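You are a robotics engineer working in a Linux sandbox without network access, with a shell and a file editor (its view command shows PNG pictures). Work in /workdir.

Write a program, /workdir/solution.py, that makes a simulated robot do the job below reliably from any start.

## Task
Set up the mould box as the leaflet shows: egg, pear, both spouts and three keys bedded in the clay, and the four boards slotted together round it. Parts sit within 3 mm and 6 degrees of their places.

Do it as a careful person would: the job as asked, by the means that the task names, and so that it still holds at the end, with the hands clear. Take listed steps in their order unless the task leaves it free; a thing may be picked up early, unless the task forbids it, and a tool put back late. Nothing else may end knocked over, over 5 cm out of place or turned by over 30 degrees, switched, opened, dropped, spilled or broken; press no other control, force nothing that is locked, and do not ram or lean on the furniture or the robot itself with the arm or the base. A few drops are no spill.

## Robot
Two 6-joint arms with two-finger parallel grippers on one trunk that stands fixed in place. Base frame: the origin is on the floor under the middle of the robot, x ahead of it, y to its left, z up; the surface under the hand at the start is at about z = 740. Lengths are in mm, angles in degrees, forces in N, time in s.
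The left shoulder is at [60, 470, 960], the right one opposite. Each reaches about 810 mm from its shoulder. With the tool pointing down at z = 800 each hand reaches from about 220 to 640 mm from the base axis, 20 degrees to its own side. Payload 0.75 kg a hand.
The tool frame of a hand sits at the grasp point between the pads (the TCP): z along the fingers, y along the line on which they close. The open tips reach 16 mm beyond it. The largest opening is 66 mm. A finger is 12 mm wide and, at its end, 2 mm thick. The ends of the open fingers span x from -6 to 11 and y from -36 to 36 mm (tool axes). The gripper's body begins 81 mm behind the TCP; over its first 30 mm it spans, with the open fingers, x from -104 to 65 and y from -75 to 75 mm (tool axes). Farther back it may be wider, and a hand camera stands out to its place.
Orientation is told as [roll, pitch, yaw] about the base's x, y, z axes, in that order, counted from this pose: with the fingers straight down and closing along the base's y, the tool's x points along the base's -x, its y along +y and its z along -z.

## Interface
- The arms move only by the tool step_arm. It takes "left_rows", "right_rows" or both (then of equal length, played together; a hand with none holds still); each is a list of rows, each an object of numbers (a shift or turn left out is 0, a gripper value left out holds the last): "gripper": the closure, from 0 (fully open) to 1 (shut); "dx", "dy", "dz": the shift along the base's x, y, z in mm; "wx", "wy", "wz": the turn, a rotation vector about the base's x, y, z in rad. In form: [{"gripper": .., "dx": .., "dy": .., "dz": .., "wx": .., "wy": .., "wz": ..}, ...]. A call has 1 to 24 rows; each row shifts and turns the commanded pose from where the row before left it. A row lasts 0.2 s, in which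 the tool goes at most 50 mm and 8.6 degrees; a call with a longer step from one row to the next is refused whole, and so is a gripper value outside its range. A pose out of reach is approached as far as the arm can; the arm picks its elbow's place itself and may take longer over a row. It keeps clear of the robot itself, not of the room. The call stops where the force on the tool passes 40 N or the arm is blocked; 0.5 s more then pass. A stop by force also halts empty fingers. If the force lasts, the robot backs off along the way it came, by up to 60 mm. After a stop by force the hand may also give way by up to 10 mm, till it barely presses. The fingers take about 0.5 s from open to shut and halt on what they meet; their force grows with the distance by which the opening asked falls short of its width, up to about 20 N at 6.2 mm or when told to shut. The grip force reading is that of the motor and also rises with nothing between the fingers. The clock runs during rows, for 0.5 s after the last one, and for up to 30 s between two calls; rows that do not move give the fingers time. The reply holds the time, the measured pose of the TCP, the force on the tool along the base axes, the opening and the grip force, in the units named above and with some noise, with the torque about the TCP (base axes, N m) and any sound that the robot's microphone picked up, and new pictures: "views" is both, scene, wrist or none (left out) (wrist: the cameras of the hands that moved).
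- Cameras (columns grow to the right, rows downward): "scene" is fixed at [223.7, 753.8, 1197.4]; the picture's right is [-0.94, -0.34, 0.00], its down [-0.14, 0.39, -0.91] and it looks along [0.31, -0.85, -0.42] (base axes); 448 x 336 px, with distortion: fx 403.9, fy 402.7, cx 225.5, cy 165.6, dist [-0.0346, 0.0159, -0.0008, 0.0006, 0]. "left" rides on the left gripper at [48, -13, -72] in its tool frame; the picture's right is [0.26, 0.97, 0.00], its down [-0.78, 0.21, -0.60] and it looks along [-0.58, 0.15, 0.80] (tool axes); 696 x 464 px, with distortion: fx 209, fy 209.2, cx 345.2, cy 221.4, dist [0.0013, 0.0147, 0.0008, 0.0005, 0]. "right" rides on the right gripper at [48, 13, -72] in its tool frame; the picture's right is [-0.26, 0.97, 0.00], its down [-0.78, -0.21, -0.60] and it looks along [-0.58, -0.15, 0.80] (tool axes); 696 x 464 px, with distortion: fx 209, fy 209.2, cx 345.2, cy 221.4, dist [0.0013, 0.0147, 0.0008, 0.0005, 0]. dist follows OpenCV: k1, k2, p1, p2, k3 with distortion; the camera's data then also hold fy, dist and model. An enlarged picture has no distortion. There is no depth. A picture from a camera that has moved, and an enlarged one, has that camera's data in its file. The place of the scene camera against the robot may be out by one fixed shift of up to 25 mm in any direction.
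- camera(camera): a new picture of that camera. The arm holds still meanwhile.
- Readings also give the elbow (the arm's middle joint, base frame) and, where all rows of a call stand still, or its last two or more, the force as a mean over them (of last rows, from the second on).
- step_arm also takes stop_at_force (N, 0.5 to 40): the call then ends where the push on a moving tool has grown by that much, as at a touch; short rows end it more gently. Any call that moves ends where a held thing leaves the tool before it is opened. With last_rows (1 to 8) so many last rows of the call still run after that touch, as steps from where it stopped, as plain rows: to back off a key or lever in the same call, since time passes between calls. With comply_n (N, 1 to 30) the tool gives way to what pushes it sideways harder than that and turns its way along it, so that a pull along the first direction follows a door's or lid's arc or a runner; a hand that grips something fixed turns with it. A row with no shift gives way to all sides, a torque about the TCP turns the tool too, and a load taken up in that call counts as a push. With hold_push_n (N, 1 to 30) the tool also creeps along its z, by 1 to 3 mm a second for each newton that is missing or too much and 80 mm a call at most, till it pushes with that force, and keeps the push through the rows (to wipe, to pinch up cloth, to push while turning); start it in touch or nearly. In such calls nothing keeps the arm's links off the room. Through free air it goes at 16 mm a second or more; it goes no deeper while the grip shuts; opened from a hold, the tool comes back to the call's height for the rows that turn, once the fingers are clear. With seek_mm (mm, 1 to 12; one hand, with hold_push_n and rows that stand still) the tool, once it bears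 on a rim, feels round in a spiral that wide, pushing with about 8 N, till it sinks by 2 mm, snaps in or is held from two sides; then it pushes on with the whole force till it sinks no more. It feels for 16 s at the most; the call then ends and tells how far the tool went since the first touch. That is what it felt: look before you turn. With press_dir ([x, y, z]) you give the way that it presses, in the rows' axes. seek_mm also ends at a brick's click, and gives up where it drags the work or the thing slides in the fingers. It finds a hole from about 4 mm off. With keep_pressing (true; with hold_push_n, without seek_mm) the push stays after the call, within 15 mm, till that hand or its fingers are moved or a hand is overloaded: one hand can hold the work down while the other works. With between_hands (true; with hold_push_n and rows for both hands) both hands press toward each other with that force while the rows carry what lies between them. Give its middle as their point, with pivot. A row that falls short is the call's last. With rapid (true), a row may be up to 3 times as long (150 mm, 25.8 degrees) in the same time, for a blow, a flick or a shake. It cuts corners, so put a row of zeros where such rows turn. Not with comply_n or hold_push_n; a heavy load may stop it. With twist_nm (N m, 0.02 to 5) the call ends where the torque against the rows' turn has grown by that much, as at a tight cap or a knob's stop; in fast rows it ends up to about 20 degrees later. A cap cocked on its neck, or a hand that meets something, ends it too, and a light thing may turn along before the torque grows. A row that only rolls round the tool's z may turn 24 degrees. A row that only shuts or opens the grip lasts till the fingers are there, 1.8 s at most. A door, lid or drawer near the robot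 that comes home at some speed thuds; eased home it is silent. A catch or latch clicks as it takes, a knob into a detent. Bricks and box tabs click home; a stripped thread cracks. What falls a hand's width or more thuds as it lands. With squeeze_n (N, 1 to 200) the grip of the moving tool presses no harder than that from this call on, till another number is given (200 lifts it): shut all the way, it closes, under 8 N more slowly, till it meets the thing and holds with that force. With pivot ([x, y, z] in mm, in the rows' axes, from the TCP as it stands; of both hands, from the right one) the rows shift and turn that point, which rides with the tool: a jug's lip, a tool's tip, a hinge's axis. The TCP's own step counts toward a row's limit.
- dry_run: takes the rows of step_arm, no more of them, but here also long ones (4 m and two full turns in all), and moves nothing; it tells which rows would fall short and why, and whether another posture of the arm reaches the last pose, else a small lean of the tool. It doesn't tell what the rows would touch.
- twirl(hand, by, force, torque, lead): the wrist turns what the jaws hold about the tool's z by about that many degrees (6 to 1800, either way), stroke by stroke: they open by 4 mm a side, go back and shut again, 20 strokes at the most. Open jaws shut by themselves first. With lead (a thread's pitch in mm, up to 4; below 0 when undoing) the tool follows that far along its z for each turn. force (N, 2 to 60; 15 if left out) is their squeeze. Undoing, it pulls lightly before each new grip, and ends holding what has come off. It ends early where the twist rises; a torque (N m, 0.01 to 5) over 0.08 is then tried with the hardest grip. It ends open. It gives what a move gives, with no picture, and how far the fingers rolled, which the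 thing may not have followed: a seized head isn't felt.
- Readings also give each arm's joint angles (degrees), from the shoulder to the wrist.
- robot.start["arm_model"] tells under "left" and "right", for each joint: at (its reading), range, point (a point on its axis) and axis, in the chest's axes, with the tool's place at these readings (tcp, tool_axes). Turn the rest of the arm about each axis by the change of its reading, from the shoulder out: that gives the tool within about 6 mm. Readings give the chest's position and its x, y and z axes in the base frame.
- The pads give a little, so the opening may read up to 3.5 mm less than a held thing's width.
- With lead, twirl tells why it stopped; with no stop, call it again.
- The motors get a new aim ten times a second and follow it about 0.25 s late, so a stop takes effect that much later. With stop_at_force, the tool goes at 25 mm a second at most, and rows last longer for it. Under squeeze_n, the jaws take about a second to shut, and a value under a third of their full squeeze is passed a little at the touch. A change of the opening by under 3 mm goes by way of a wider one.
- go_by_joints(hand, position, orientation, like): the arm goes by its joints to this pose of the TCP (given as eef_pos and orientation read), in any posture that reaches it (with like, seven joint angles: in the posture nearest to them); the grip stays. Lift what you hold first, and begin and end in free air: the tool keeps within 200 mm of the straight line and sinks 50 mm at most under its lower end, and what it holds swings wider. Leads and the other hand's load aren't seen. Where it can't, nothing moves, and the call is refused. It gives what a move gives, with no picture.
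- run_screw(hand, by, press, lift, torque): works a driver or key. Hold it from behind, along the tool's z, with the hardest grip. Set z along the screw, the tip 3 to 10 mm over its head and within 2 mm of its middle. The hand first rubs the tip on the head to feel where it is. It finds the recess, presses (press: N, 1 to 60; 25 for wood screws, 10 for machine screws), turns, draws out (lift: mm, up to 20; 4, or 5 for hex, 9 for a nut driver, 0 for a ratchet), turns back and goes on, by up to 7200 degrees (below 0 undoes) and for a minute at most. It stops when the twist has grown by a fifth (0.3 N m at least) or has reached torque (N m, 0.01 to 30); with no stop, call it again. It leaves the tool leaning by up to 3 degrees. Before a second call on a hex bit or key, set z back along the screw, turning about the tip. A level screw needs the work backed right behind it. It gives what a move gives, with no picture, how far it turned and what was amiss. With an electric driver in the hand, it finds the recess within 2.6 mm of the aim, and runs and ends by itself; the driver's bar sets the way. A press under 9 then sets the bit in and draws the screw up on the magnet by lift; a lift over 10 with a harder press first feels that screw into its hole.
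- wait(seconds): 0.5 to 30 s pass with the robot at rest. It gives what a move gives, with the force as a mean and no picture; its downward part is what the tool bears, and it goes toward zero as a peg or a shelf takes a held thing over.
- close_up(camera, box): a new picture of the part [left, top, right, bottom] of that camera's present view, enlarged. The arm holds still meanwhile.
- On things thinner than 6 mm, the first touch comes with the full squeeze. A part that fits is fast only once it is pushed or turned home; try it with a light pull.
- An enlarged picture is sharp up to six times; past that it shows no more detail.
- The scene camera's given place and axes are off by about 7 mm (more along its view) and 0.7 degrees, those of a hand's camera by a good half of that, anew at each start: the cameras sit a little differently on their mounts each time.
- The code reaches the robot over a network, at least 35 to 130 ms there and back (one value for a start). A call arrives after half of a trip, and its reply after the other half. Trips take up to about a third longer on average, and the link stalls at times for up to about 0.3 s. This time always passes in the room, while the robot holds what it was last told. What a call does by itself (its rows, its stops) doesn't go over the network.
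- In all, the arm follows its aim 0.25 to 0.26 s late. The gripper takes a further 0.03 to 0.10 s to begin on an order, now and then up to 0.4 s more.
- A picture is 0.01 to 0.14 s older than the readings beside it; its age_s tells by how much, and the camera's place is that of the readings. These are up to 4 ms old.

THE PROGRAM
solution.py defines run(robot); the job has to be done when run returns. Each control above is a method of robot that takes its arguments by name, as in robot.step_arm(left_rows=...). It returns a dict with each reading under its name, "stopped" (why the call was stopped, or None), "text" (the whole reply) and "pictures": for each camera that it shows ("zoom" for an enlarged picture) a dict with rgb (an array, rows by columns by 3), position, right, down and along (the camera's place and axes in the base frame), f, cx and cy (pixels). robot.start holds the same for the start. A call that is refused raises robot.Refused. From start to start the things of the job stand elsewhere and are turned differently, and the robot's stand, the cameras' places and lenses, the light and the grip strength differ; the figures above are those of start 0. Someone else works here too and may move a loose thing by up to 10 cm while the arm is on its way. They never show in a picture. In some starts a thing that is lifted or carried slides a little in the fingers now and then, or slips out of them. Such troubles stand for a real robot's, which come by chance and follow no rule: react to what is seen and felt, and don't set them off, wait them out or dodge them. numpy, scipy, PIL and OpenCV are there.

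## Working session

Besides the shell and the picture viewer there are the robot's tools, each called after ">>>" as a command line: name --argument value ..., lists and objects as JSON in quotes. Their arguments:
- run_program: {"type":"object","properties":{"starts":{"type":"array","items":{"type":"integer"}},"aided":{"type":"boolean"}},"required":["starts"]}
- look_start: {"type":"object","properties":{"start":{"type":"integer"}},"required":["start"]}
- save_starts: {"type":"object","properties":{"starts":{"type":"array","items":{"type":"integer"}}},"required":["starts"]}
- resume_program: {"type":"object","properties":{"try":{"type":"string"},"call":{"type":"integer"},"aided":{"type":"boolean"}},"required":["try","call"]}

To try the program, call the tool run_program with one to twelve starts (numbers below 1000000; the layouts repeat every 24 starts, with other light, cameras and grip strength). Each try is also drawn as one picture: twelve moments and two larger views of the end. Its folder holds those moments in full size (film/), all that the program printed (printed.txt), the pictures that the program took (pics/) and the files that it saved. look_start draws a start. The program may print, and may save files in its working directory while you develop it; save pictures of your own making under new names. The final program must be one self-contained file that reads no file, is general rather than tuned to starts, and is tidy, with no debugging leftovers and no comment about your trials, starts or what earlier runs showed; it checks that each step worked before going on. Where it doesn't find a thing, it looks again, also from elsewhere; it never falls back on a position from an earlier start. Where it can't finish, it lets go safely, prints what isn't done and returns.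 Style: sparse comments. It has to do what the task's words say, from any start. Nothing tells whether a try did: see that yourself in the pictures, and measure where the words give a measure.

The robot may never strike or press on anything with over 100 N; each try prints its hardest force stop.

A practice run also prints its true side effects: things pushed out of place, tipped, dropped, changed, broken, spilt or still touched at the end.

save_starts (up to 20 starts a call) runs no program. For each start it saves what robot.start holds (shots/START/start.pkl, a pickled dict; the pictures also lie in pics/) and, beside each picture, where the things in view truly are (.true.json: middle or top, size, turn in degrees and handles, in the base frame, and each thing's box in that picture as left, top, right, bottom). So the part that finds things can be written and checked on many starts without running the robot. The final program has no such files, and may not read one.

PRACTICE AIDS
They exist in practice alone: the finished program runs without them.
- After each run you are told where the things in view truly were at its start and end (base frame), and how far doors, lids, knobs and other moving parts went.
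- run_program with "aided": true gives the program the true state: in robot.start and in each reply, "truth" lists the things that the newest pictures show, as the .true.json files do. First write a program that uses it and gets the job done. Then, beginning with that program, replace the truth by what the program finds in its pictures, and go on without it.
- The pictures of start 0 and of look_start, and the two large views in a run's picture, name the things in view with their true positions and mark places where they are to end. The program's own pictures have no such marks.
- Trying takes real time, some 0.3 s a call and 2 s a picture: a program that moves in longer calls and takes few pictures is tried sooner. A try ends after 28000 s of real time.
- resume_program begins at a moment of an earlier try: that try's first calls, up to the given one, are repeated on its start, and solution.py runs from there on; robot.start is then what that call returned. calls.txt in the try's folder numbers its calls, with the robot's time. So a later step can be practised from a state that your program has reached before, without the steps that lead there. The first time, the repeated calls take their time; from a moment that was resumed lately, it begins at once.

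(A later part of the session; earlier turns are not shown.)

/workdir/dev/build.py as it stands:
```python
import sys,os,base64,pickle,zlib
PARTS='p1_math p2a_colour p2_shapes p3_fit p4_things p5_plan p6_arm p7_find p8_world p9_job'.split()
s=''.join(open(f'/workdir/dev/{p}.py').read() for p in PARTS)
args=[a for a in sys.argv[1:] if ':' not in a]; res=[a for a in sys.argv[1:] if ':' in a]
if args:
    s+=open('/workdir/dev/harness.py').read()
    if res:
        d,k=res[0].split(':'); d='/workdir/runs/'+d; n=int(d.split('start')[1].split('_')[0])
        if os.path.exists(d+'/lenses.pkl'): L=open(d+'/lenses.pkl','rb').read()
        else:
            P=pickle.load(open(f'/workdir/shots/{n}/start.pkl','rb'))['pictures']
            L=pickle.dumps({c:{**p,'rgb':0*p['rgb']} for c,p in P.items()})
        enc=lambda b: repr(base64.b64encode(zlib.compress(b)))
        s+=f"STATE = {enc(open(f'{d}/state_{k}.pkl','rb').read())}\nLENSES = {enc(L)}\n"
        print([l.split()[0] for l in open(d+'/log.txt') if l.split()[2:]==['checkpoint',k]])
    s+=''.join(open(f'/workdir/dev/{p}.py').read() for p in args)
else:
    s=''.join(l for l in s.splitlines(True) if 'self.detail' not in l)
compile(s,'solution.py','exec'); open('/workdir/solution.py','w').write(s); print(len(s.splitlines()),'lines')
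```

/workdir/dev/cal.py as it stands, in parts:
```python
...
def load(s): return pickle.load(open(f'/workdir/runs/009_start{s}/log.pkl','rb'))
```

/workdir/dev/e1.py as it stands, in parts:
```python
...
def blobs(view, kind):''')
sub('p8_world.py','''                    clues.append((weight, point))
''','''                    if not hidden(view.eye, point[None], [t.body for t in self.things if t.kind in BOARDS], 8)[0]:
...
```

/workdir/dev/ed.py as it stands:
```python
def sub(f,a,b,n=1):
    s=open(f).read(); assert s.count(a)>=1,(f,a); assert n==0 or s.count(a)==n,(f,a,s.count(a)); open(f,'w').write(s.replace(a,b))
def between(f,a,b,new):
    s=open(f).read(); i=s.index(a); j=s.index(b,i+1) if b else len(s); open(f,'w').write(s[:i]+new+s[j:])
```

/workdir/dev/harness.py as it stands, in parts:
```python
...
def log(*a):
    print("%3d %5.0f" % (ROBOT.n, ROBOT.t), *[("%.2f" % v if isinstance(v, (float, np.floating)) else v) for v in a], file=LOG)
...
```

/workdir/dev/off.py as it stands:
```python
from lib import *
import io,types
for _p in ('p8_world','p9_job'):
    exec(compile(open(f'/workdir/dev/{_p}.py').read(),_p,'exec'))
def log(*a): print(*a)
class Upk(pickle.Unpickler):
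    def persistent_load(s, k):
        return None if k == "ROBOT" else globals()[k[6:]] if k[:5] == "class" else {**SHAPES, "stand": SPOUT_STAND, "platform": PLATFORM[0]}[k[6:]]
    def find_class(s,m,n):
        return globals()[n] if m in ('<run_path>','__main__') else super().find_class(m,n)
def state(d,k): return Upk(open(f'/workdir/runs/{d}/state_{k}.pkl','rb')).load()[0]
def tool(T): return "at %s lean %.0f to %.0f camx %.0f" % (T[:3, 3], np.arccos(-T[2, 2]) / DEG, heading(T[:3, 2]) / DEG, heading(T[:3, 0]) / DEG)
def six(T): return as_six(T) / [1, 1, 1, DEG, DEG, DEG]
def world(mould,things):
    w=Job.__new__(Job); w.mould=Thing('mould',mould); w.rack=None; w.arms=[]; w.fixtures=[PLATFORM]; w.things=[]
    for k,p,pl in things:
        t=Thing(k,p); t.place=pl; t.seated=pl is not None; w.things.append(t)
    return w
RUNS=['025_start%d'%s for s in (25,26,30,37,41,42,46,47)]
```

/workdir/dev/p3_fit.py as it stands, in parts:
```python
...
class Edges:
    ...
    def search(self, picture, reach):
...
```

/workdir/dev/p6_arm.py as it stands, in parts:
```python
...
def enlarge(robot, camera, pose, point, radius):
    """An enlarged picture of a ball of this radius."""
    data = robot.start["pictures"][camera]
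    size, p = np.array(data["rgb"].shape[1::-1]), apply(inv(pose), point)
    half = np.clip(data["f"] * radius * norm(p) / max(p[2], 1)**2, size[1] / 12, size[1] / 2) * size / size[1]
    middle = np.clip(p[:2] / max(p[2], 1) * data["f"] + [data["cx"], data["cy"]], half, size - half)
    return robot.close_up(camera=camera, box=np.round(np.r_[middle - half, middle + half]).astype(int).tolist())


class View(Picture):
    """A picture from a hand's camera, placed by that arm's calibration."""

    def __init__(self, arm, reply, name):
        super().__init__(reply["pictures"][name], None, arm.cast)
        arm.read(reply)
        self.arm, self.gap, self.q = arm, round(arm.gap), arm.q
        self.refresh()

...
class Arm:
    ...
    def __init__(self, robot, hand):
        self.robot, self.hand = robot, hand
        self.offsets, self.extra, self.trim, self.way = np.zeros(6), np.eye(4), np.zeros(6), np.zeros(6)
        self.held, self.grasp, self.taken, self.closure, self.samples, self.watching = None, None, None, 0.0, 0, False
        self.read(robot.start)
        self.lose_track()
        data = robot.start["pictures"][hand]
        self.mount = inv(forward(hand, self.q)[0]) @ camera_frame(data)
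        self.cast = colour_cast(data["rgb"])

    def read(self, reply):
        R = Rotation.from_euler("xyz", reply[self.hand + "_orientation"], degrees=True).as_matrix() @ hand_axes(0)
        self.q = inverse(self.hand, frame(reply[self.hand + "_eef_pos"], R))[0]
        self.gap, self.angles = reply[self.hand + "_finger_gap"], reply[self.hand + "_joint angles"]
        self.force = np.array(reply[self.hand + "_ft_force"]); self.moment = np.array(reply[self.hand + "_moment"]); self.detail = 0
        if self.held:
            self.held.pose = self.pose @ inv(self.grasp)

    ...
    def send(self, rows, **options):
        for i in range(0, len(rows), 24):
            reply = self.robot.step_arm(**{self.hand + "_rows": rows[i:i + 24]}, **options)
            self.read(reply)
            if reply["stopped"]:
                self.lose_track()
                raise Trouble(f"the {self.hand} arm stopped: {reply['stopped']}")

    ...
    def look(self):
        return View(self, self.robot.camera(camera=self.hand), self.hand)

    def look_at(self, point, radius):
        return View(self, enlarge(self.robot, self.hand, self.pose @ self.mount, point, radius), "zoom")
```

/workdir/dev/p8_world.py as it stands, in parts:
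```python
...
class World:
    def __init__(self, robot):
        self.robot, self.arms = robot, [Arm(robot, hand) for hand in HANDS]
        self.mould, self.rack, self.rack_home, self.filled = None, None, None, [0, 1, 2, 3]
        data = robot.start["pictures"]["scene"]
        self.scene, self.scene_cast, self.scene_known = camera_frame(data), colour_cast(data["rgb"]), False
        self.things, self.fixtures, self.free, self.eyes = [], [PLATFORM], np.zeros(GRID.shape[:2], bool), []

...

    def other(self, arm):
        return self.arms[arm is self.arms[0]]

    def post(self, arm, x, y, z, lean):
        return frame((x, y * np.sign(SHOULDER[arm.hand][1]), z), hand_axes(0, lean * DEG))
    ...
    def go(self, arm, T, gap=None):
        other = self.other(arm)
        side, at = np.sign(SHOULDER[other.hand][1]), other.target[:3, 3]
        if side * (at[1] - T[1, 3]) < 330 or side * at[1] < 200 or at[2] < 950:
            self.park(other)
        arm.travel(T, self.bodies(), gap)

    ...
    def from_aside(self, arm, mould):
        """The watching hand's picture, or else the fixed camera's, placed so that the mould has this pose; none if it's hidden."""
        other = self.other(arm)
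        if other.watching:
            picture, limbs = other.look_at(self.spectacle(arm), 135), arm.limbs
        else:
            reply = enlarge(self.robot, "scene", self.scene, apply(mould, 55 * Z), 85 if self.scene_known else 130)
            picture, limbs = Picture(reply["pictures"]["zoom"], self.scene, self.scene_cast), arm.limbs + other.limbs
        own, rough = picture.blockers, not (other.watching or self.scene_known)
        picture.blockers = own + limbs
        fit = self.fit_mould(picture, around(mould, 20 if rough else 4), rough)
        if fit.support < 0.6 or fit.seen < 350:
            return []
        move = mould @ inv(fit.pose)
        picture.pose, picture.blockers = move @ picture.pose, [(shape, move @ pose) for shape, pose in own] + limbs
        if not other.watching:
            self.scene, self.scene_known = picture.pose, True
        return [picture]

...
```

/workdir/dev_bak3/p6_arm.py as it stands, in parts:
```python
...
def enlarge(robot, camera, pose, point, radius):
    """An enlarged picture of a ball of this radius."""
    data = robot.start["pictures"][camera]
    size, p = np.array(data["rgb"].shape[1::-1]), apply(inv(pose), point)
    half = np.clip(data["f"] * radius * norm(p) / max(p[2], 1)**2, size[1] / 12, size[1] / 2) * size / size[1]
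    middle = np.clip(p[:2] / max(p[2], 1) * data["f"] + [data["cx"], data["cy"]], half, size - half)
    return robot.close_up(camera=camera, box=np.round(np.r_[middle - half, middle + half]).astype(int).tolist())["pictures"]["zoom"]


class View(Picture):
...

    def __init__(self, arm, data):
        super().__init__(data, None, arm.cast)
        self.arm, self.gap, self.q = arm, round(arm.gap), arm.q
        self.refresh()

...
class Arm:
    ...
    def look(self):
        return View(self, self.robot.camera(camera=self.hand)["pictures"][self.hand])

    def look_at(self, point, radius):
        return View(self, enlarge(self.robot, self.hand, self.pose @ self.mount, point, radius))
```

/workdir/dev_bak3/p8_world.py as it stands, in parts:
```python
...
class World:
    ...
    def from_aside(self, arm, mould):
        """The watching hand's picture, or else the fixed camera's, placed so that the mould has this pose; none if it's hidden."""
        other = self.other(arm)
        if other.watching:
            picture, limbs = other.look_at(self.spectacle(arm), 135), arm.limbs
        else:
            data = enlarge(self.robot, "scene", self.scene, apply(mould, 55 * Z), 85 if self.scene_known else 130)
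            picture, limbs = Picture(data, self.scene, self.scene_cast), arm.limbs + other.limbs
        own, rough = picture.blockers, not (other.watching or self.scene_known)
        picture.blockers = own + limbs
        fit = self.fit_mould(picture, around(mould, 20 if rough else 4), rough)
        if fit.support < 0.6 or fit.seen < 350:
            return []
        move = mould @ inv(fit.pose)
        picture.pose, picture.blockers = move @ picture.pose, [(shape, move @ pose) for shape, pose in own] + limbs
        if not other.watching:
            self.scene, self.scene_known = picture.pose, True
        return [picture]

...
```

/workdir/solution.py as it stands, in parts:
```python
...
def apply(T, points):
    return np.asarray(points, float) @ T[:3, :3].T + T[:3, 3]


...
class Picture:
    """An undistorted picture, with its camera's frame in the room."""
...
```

```bash
cd /workdir/dev; cat > /tmp/e.py <<'EOF'
from ed import *
f='p6_arm.py'
sub(f,'''.astype(int).tolist())

''','''.astype(int).tolist())["pictures"]["zoom"]

''')
sub(f,'''    def __init__(self, arm, reply, name):
        super().__init__(reply["pictures"][name], None, arm.cast)
        arm.read(reply)
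''','''    def __init__(self, arm, data):
        super().__init__(data, None, arm.cast)
''')
sub(f,'''View(self, self.robot.camera(camera=self.hand), self.hand)''','''View(self, self.robot.camera(camera=self.hand)["pictures"][self.hand])''')
sub(f,''', point, radius), "zoom")''',''', point, radius))''')
sub(f,'''        self.robot, self.hand = robot, hand
''','''        self.robot, self.hand, self.other = robot, hand, None
''')
sub(f,'''            self.read(reply)
            if reply["stopped"]:''','''            self.read(reply)
            self.other.read(reply)
            if reply["stopped"]:''')
f='p8_world.py'
sub(f,'''            reply = enlarge(self.robot, "scene", self.scene, apply(mould, 55 * Z), 85 if self.scene_known else 130)
            picture, limbs = Picture(reply["pictures"]["zoom"], self.scene, self.scene_cast), arm.limbs + other.limbs''',
'''            data = enlarge(self.robot, "scene", self.scene, apply(mould, 55 * Z), 85 if self.scene_known else 130)
            picture, limbs = Picture(data, self.scene, self.scene_cast), arm.limbs + other.limbs''')
sub(f,'''    def other(self, arm):
        return self.arms[arm is self.arms[0]]

''','')
sub(f,'self.other(arm)','arm.other',0)
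sub(f,'''        self.mould, self.rack, self.rack_home''','''        self.arms[0].other, self.arms[1].other = self.arms[::-1]
        self.mould, self.rack, self.rack_home''')
sub('off.py',"def state(d,k): return Upk(open(f'/workdir/runs/{d}/state_{k}.pkl','rb')).load()[0]","""def state(d,k):
    j=Upk(open(f'/workdir/runs/{d}/state_{k}.pkl','rb')).load()[0]
    j.arms[0].other,j.arms[1].other=j.arms[::-1]; j.eyes=getattr(j,'eyes',[]); return j""")
EOF
PYTHONPATH=. python3 /tmp/e.py; grep -n "self.other(" *.py; cd ..; python3 dev/build.py x_seek; python3 -m pyflakes solution.py 2>&1 | head -5
```

```text
2167 lines
python3.13: No module named pyflakes
```

>>> run_program --starts '[30,41]' --aided true

```text
start 30: the program ran to its end; ended at 382 s after 202 calls; force stops 0; side effects: none; picture: runs/027_start30/film.png
truly, at the start (base frame, mm): mould board middle [570.0, 29.0, 763.0], turned 177.0 degrees; clay egg middle [626.0, -271.0, 759.0], turned -96.0 degrees; pouring spout middle [478.0, -216.0, 774.0], turned -87.0 degrees; clay pear middle [355.0, -207.0, 757.0], turned 146.0 degrees; pouring spout middle [483.0, -326.0, 774.0], turned -87.0 degrees; mould key middle [623.0, -181.0, 753.0], turned -171.0 degrees; mould key middle [419.0, -435.0, 753.0], turned -175.0 degrees; mould key middle [388.0, -315.0, 753.0], turned 55.0 degrees; long board middle [474.0, 271.0, 788.0], turned -96.0 degrees; short board middle [520.0, 266.0, 788.0], turned -96.0 degrees; long board middle [566.0, 261.0, 788.0], turned -96.0 degrees; short board middle [611.0, 256.0, 788.0], turned -96.0 degrees; model rest middle [466.0, -242.0, 755.0], turned -87.0 degrees; key block middle [555.0, -235.0, 748.0], turned -90.0 degrees; board rack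 middle [543.0, 263.0, 754.0], turned -96.0 degrees
truly, at the end (base frame, mm): mould board middle [526.0, 51.0, 763.0], turned 170.0 degrees; clay egg middle [626.0, -271.0, 759.0], turned -96.0 degrees; pouring spout middle [478.0, -216.0, 774.0], turned -87.0 degrees; clay pear middle [355.0, -207.0, 757.0], turned 146.0 degrees; pouring spout middle [483.0, -326.0, 774.0], turned -87.0 degrees; mould key middle [518.0, 8.0, 790.0], turned -163.0 degrees; mould key middle [480.0, 103.0, 790.0], turned 141.0 degrees; mould key middle [328.0, -3.0, 753.0], turned 43.0 degrees; long board middle [474.0, 271.0, 788.0], turned -96.0 degrees; short board middle [520.0, 266.0, 788.0], turned -96.0 degrees; long board middle [566.0, 261.0, 788.0], turned -96.0 degrees; short board middle [611.0, 256.0, 788.0], turned -96.0 degrees
Left as it is: it would not come right
202 381.9

start 41: the program ran to its end; ended at 357 s after 197 calls; force stops 0; side effects: none; picture: runs/027_start41/film.png
truly, at the start (base frame, mm): mould board middle [597.0, -57.0, 763.0], turned -88.0 degrees; clay egg middle [433.0, -366.0, 759.0], turned -153.0 degrees; pouring spout middle [511.0, -303.0, 774.0], turned -90.0 degrees; clay pear middle [584.0, -427.0, 757.0], turned 105.0 degrees; pouring spout middle [510.0, -413.0, 774.0], turned -90.0 degrees; mould key middle [387.0, -72.0, 753.0], turned 43.0 degrees; mould key middle [361.0, -306.0, 753.0], turned 166.0 degrees; mould key middle [339.0, -156.0, 753.0], turned -112.0 degrees; long board middle [421.0, 131.0, 788.0], turned -61.0 degrees; short board middle [461.0, 153.0, 788.0], turned -61.0 degrees; long board middle [501.0, 175.0, 788.0], turned -61.0 degrees; short board middle [541.0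, 198.0, 788.0], turned -61.0 degrees; model rest middle [497.0, -328.0, 755.0], turned -90.0 degrees; board rack middle [481.0, 164.0, 754.0], turned -61.0 degrees; key block middle [605.0, -285.0, 748.0], turned -90.0 degrees
truly, at the end (base frame, mm): mould board middle [595.0, -58.0, 763.0], turned -88.0 degrees; clay egg middle [433.0, -366.0, 759.0], turned -153.0 degrees; pouring spout middle [511.0, -303.0, 774.0], turned -90.0 degrees; clay pear middle [584.0, -427.0, 757.0], turned 105.0 degrees; pouring spout middle [510.0, -413.0, 774.0], turned -90.0 degrees; mould key middle [553.0, -113.0, 790.0], turned -20.0 degrees; mould key middle [549.0, -6.0, 790.0], turned -28.0 degrees; mould key middle [640.0, -57.0, 790.0], turned -34.0 degrees; long board middle [421.0, 131.0, 788.0], turned -61.0 degrees; short board middle [461.0, 153.0, 788.0], turned -61.0 degrees; long board middle [501.0, 175.0, 788.0], turned -61.0 degrees; short board middle [541.0, 198.0, 788.0], turned -61.0 degrees
Left as it is: it would not come right
197 357.4
```

```bash
cd /workdir; for s in 30 41; do echo "## $s"; ./L 027_start$s "hook|slid|seek|lower|set |TROUBLE|mould now" 0 999 520 | sed 's/\([0-9]\.[0-9]\)[0-9]\{5,\}/\1/g'; done
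```

```text
## 30
 56 99 hook left [1. 0. 0.] 0.86 at [508. 31.4 788.5] lean 25 to -75 camx 84 [ 62. 6.1 48.5 -115.2 118.7 33. ]
 63 116 slide left at [509.1 32.7 792. ] lean 26 to -76 camx 84 to [385.2 37.9 792. ] gap 30.00
 71 131 slid ([11.1, 3.5, 6.9], [11.3, -8.4, -1.8]) ([17.9, 6.6, 11.4], [13.6, -5.8, 1.2]) ([-12.5, -5.9, -0.6], [2.5, -2.4, -1.6]) ([-8.5, -0.3, -9.2], [4.3, -4.2, -2.4]) ([-3.9, 0.1, -4.7], [3.9, -4.2, -2. ]) ([-2.9, 0.6, -3. ], [3.2, -4. , -2.1]) ([-0.7, -0.5, -2. ], [3.7, -2.3, -1.9]) ([-1.5, 0.3, -1.4], [2.6, -4.2, -2.8]) gap 30.00
 76 137 hook left [1. 0. 0.] 0.65 at [494.8 39.1 788.9] lean 18 to -68 camx 84 [ 62.1 8.3 48.9 -120.7 123.1 25.7]
 83 151 slide left at [495.9 38. 791.1] lean 18 to -70 camx 83 to [372.2 46.9 791.1] gap 30.00
 91 166 slid ([10.8, 2.1, 4.1], [11.2, -8.4, -2.5]) ([16.1, 6.2, 8.3], [12.4, -6.9, -1.2]) ([6.4, 0.3, 11.3], [5.6, -0.2, 6.8]) ([-12. , -2.2, -9.6], [3.3, -4.2, -1.9]) ([-9. , -0.3, -6.2], [3.5, -4.6, -2.3]) ([-5.1, 0.8, -4. ], [3.5, -3.7, -2.1]) ([-3.3, 0.3, -1.1], [3.5, -3.4, -2. ]) ([-3.1, -0. , -1.3], [2.4, -3.3, -2.2]) gap 30.00
 96 171 hook left [1. 0. 0.] 0.29 at [473.7 54.8 788.2] lean 11 to -52 camx -98 [ 62. 5. 48.2 -119.9 -118.7 -0. ]
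104 191 slide left at [474.8 53.2 790.5] lean 11 to -54 camx -99 to [391.4 63.6 790.5] gap 30.00
110 202 slid ([10.4, 2. , 4.6], [11.4, -8.5, -2.9]) ([8.9, 2.6, 10.4], [5. , -2.4, 4.5]) ([-6.5, -3.5, 0.7], [2.3, -1.7, -0.4]) ([-4.5, 1.8, -7.6], [4.3, -3.1, -2.4]) ([-3.1, 1.3, -4. ], [4. , -3. , -1.5]) ([-2.5, 0.7, -2.8], [3.2, -4.2, -2.1]) gap 30.00
115 208 mould now [526.8 55.9 740. 0. 0. 170.7]
140 250 lower True miss ([-0.7, -0.4, -1.3], (0.5)) [ 2. 0.4 -2.6] [2.3 0. 1.6] F [-2.3 -3.1 6.7]
146 256 set 4 key True 0.99 off [-0.3 0. 0.5] turn 1.19 2
172 308 lower False miss ([-0.8, 0.8, 1.3], (0.8)) [ 0.9 -1. 2.5] [-0.7 -3.6 8.9] F [-2.5 -3.9 3.1]
173 325 seek None moved [-2.4 -3.5 -0.7] left [-1.2 -0. 8.2] off (-2.0, 2.0, 0) F [2.2 7.3 8.1] gap 17.30 time_s: 325.1 left_eef_pos: [329.8, 448.1, 1153.9] left_orientation: [-0.8, -15.8, 0.2] left_ft_force: [1.0, 0.4, 0.0] left_mean force: [0.15, -0.02, 0.02] left_moment: [0.02, -0.02, 0.01] left_finger_gap: 66.0 left_finger_force: 0.0 left_joint angles: [5.1, -
179 330 set 5 key True 0.82 off [-0.1 0.5 0.4] turn 3.72 2
194 366 lower True miss None [0.5 0.1 0.4] [ 0.6 -0.1 4.4] F [-1. -2.7 8.4]
## 41
 51 92 hook right [-0. -1. -0.] 1.66 at [511.6 -58.3 773.2] lean 20 to 2 camx 92 [ 2.8 -92.1 33.2 -0. -177.3 -31.3]
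 56 104 slide right at [512.7 -57.3 775.2] lean 20 to 2 camx 91 to [434.6 -88.2 775.2] gap 45.90
 62 114 slid ([7.2, -1.1, 6.5], [4.7, 4. , 0.7]) ([-3. , 0.8, -4.3], [4.3, 4.7, -2.6]) ([-2.2, -0.7, -2.1], [3.5, 4.4, -2. ]) ([-1.6, -0.4, -2.1], [2.9, 4.9, -1.9]) ([-0.5, -0.3, -0.7], [4.6, 3.6, -2.4]) ([-0.7, -0.6, -0.5], [4., 3., -3.]) gap 45.90
 67 120 hook right [-0. -1. -0.] 1.57 at [510.6 -60.2 773.2] lean 20 to 2 camx 92 [ 2.8 -92.1 33.2 -0. -177.3 -31.3]
 73 130 slide right at [511.5 -58.8 775.1] lean 20 to 2 camx 91 to [433.4 -89.6 775.1] gap 45.90
 79 141 slid ([6.4, -1.1, 6.3], [5.7, 4.5, 1.6]) ([-3.2, 0.4, -4.4], [3.6, 6. , -2. ]) ([-2.2, -0.2, -2. ], [3.6, 4.8, -1.9]) ([-1.9, 0.8, -2.1], [4.3, 4. , -3. ]) ([-0.7, -0.4, -0.5], [3.7, 2.9, -2. ]) ([-0.8, -0.4, -0.4], [2.9, 2.3, -2.6]) gap 45.90
 84 146 hook right [-0. -1. -0.] 1.55 at [510.1 -60.6 773.2] lean 20 to 2 camx 92 [ 2.8 -92.1 33.2 -0. -177.3 -31.3]
 90 157 slide right at [511.4 -60. 774.2] lean 20 to 2 camx 92 to [433.4 -90.9 774.2] gap 45.90
 96 167 slid ([7.4, -2. , 6.9], [4.7, 3.7, 2. ]) ([-4.2, -0.2, -5.6], [4.1, 4.2, -1.9]) ([-1.6, -0.5, -3.2], [3.9, 5. , -2.3]) ([-1.7, -0.6, -1.5], [4.4, 3.6, -3.2]) ([-0.5, -0.8, -0.2], [3.4, 3.1, -2.9]) ([-1. , -0.4, -0.1], [3.3, 3.6, -3.5]) gap 45.90
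103 178 mould now [601.7 -55.4 740. 0. 0. -88.3]
126 219 lower False miss ([-0.2, 0.3, 0.4], (0.6)) [-0.5 1.5 1.7] [-1.6 3.2 7.6] F [-4.5 -3.3 3.6]
127 236 seek None moved [-3.8 -1.8 -0.3] left [-0.7 -0.1 7.3] off (2.6, 0, 0) F [3.9 4.2 8.1] gap 17.60 time_s: 236.5 left_eef_pos: [321.5, 447.2, 1153.8] left_orientation: [-2.5, -13.4, 3.4] left_ft_force: [-0.1, 0.1, -0.7] left_mean force: [0.01, -0.04, -0.03] left_moment: [0.0, 0.0, -0.02] left_finger_gap: 65.9 left_finger_force: 0.1 left_joint angles: [4.4, 
133 241 set 4 key True 1.00 off [ 1.4 -0.3 3.2] turn 0.83 2
157 282 lower False miss ([-0.1, 0.6, 1.3], (0.1)) [-0.8 1.2 3.3] [-2.3 3.4 10.4] F [-0.5 -0.4 7.4]
158 292 seek stopped in row 2 (right hand): it sank and bears again, or is held from two sides; the commanded pose is now the measured one moved [-1.6 -4.4 -8.9] left [ 1.7 -2. 1.5] off (-2.0, 2.0, 0) F [-1.4 -1.4 3.4] gap 17.60 time_s: 292.5 left_eef_pos: [321.6, 447.4, 1153.8] left_orientation: [-2.5, -13.4, 3.4] left_ft_force: [0.3, -0.1, -0.3] left_mean force: [0.06, -0.1, 0.07] left_moment: [-0.01, -0.02, -0.01] left_finger_gap: 65.9 left_finger_force: 0.0 left_joint angles: [4.4
164 297 set 5 key True 0.99 off [-0.3 0.5 0.3] turn 3.94 2
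187 336 lower False miss ([0.3, -0.3, 0.6], (0.3)) [-0.3 1.1 2.5] [-1.4 2.7 8.9] F [ 0.1 -0.7 6.1]
188 342 seek stopped in row 2 (right hand): it sank and bears again, or is held from two sides; the commanded pose is now the measured one moved [-3. 1.1 -9.1] left [-0.4 2.5 -0.3] off (0, -3.2, 0) F [-2.1 -1.7 2.2] gap 17.60 time_s: 341.5 left_eef_pos: [321.6, 447.4, 1153.8] left_orientation: [-2.5, -13.5, 3.4] left_ft_force: [0.3, -1.1, -0.8] left_mean force: [0.17, -0.05, -0.04] left_moment: [0.0, 0.02, -0.04] left_finger_gap: 65.9 left_finger_force: 0.1 left_joint angles: [4.4,
194 346 set 6 key True 1.00 off [-0.1 -0.2 0.2] turn 1.54 2
```

```bash
cd /workdir; python3 - <<'EOF'
import re,glob,numpy as np,collections
np.set_printoptions(precision=1,suppress=True)
D=collections.defaultdict(list)
for f in sorted(glob.glob('runs/02[57]_*/log.txt')):
    L=open(f).read().splitlines()
    for i,l in enumerate(L):
        m=re.match(r'\s*\d+\s+\d+ set (\d+) (\w+) (\w+) ([\d.]+) off \[(.*?)\] turn ([\d.]+) (\d)',l)
        if m:
            t=re.search(r'est-true \[(.*?)\].*tilt (.*)',L[i+1]) if i+1<len(L) else None
            D[m[2]].append((float(m[4]),*map(float,m[5].split()),float(m[6]),int(m[7]),*(list(map(float,t[1].split()))+[float(t[2])] if t else [np.nan]*4)))
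for k,v in D.items():
    v=np.array(v); v=v[abs(v[:,2])<5]
    print(k,len(v),'support pct5/50',np.percentile(v[:,0],[5,50]).round(2).tolist(),'off min',v[:,1:4].min(0),'med',np.median(v[:,1:4],0),'max',v[:,1:4].max(0),'turn max',v[:,4].max(),'single',(v[:,5]==1).sum(),'err sd',np.nanstd(v[:,6:9],0),'tilt',np.nanmin(v[:,9]),np.nanmax(v[:,9]))
EOF
./L 027_start41 "set |truth" 130 200 | grep -A1 "set "
```

```text
egg 15 support pct5/50 [0.91, 0.96] off min [-0.6 -1.6  0. ] med [-0.2 -0.1  1. ] max [0.7 1.7 2.3] turn max 4.34 single 0 err sd [nan nan nan] tilt nan nan
pear 15 support pct5/50 [0.77, 0.9] off min [-0.4 -0.3  0.7] med [0.2 0.  1.1] max [0.6 0.8 2.4] turn max 5.79 single 0 err sd [nan nan nan] tilt nan nan
spout 34 support pct5/50 [0.88, 0.97] off min [-0.5 -1.5 -1. ] med [ 0.1  1.  -0.3] max [1.9 4.  0.4] turn max 1.74 single 0 err sd [nan nan nan] tilt nan nan
key 38 support pct5/50 [0.82, 0.94] off min [-1.1 -1.5 -0.2] med [-0.1  0.   0.6] max [1.4 1.3 3.2] turn max 4.69 single 0 err sd [0.9 0.6 1.1] tilt 0.0 0.0
long 8 support pct5/50 [0.74, 0.76] off min [-2.3 -2.  -0.5] med [ 0.  -0.2  0.6] max [0.2 0.8 1.5] turn max 1.33 single 0 err sd [nan nan nan] tilt nan nan
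short 6 support pct5/50 [0.67, 0.9] off min [-1.9 -2.4  0.1] med [ 0.  -0.1  0.4] max [1.2 1.2 4.9] turn max 1.25 single 2 err sd [nan nan nan] tilt nan nan
133 241 set 4 key True 1.00 off [ 1.4 -0.3 3.2] turn 0.83 2
133 241 truth: est-true [ 1.8 -1.3 3.2] est [ 1.4 43.7 53.2] tilt 0
--
164 297 set 5 key True 0.99 off [-0.3 0.5 0.3] turn 3.94 2
164 297 truth: est-true [0.2 0.4 0.3] est [ 53.7 -43.5 50.3] tilt 0
--
194 346 set 6 key True 1.00 off [-0.1 -0.2 0.2] turn 1.54 2
194 346 truth: est-true [-0.5 -0. 0.2] est [-54.1 -44.2 50.2] tilt 0
numpy/lib/_nanfunctions_impl.py:2015: RuntimeWarning: Degrees of freedom <= 0 for slice.
  var = nanvar(a, axis=axis, dtype=dtype, out=out, ddof=ddof,
<stdin>:13: RuntimeWarning: All-NaN slice encountered
```

```bash
cd /workdir; python3 -c "
import json
T=json.load(open('shots/0/pics/000_scene.true.json')); T=T if isinstance(T,list) else T.get('things',T)
for t in T:
    if t['name'] in ('long board','mould key'): print(t)
" | head -3; for x in "25 118 124" "37 160 166" "26 655 666"; do set -- $x; ./L 025_start$1 "." $2 $3 170 | grep -v mould; done
```

```text
{'name': 'mould key', 'centre': [648.0, 100.0, 753.0], 'size': [19.0, 19.0, 26.0], 'yaw': -155.0, 'tilt': 0, 'foot_top_z': [740.0, 765.0], 'box': [138, 208, 147, 221]}
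{'name': 'mould key', 'centre': [509.0, -314.0, 753.0], 'size': [19.0, 19.0, 26.0], 'yaw': -94.0, 'tilt': 0, 'foot_top_z': [740.0, 765.0], 'box': [253, 150, 260, 159]}
{'name': 'mould key', 'centre': [346.0, -116.0, 753.0], 'size': [19.0, 19.0, 26.0], 'yaw': -90.0, 'tilt': 0, 'foot_top_z': [740.0, 765.0], 'box': [295, 187, 304, 198]}
118 237 arrive True [ 0.3 -0.6 1.2] way [-1. 1. 1. -1. -1. 1.] trim [-0.03, -0.18, 0.31, 0.1, -0.05, -0.01]
122 244 held egg 1 0.98 139.52 gap 38.20 at [ 6.8 -0.4 13.8] axis [-0.898, -0.005, -0.441] shift [-1. -0.4 0.3 -0. 1.7 0.1] one [ 0.1 0. -0. ] 1.51
122 244 delivery station 0 of 1 raised 6.81 at [508.2 15.5 795.3] lean 26 to -76 camx -80
123 246 TROUBLE the left arm stopped: stopped in row 10 (left hand): the held thing left the tool; the commanded pose is now the measured one
160 306 part spout 1.00 109.40 [ 418.9 -318.9 775.1] 5.80 -0.59
160 306 refit support 1.00 109.40
160 306 refit spout [ 418.9 -318.9 775.1]
163 313 arrive True [-0.9 -0.8 -2.8] [-0.8 -0.1 -1.7] way [-1. 1. -1. -1. -1. 1.] trim [0.2, 0.19, 0.22, -0.65, 0.04, 0.77]
165 317 TROUBLE the right arm stopped: stopped in row 4 (right hand): the held thing left the tool; the commanded pose is now the measured one
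656 1087 arrive True [2.3 0.1 0.5] [1.7 1.2 0.7] [-0.1 0. 0.4] way [-1. 1. -1. -1. -1. -1.] trim [-0.32, -0.33, 0.58, 0.05, -0.52, -0.41]
660 1093 held short 1 0.75 141.21 gap 8.10 at [-5.2 -0.3 37.5] axis [0.254, -0.01, -0.967] shift [-1.7 -0.5 1. -0.5 -0.8 -0.1] one [-0.1 0.4 0.2] 0.32
660 1093 delivery station 0 of 1 raised 0.00 at [390.5 -1.1 835.6] lean 15 to -75 camx -77
662 1100 watch 5.08 275.72 [ 279.3 241.4 -239.4] at [ 204.1 -190.9 1001.8] lean 28 to 90 camx -153
664 1100 held short 2 0.87 933.88 gap 8.10 at [-5.2 0. 37.1] axis [0.233, -0.013, -0.972] shift [-0.6 0.2 -0.5 -0.1 1.2 -0.6] one [-0.1 0.4 -0.7] 0.56
665 1104 TROUBLE the left arm stopped: stopped in row 8 (left hand): the held thing left the tool; the commanded pose is now the measured one
665 1104 TROUBLE no short was found
665 1104 TROUBLE no short was found
665 1104 TROUBLE no short was found
665 1104 TROUBLE no short was found
```

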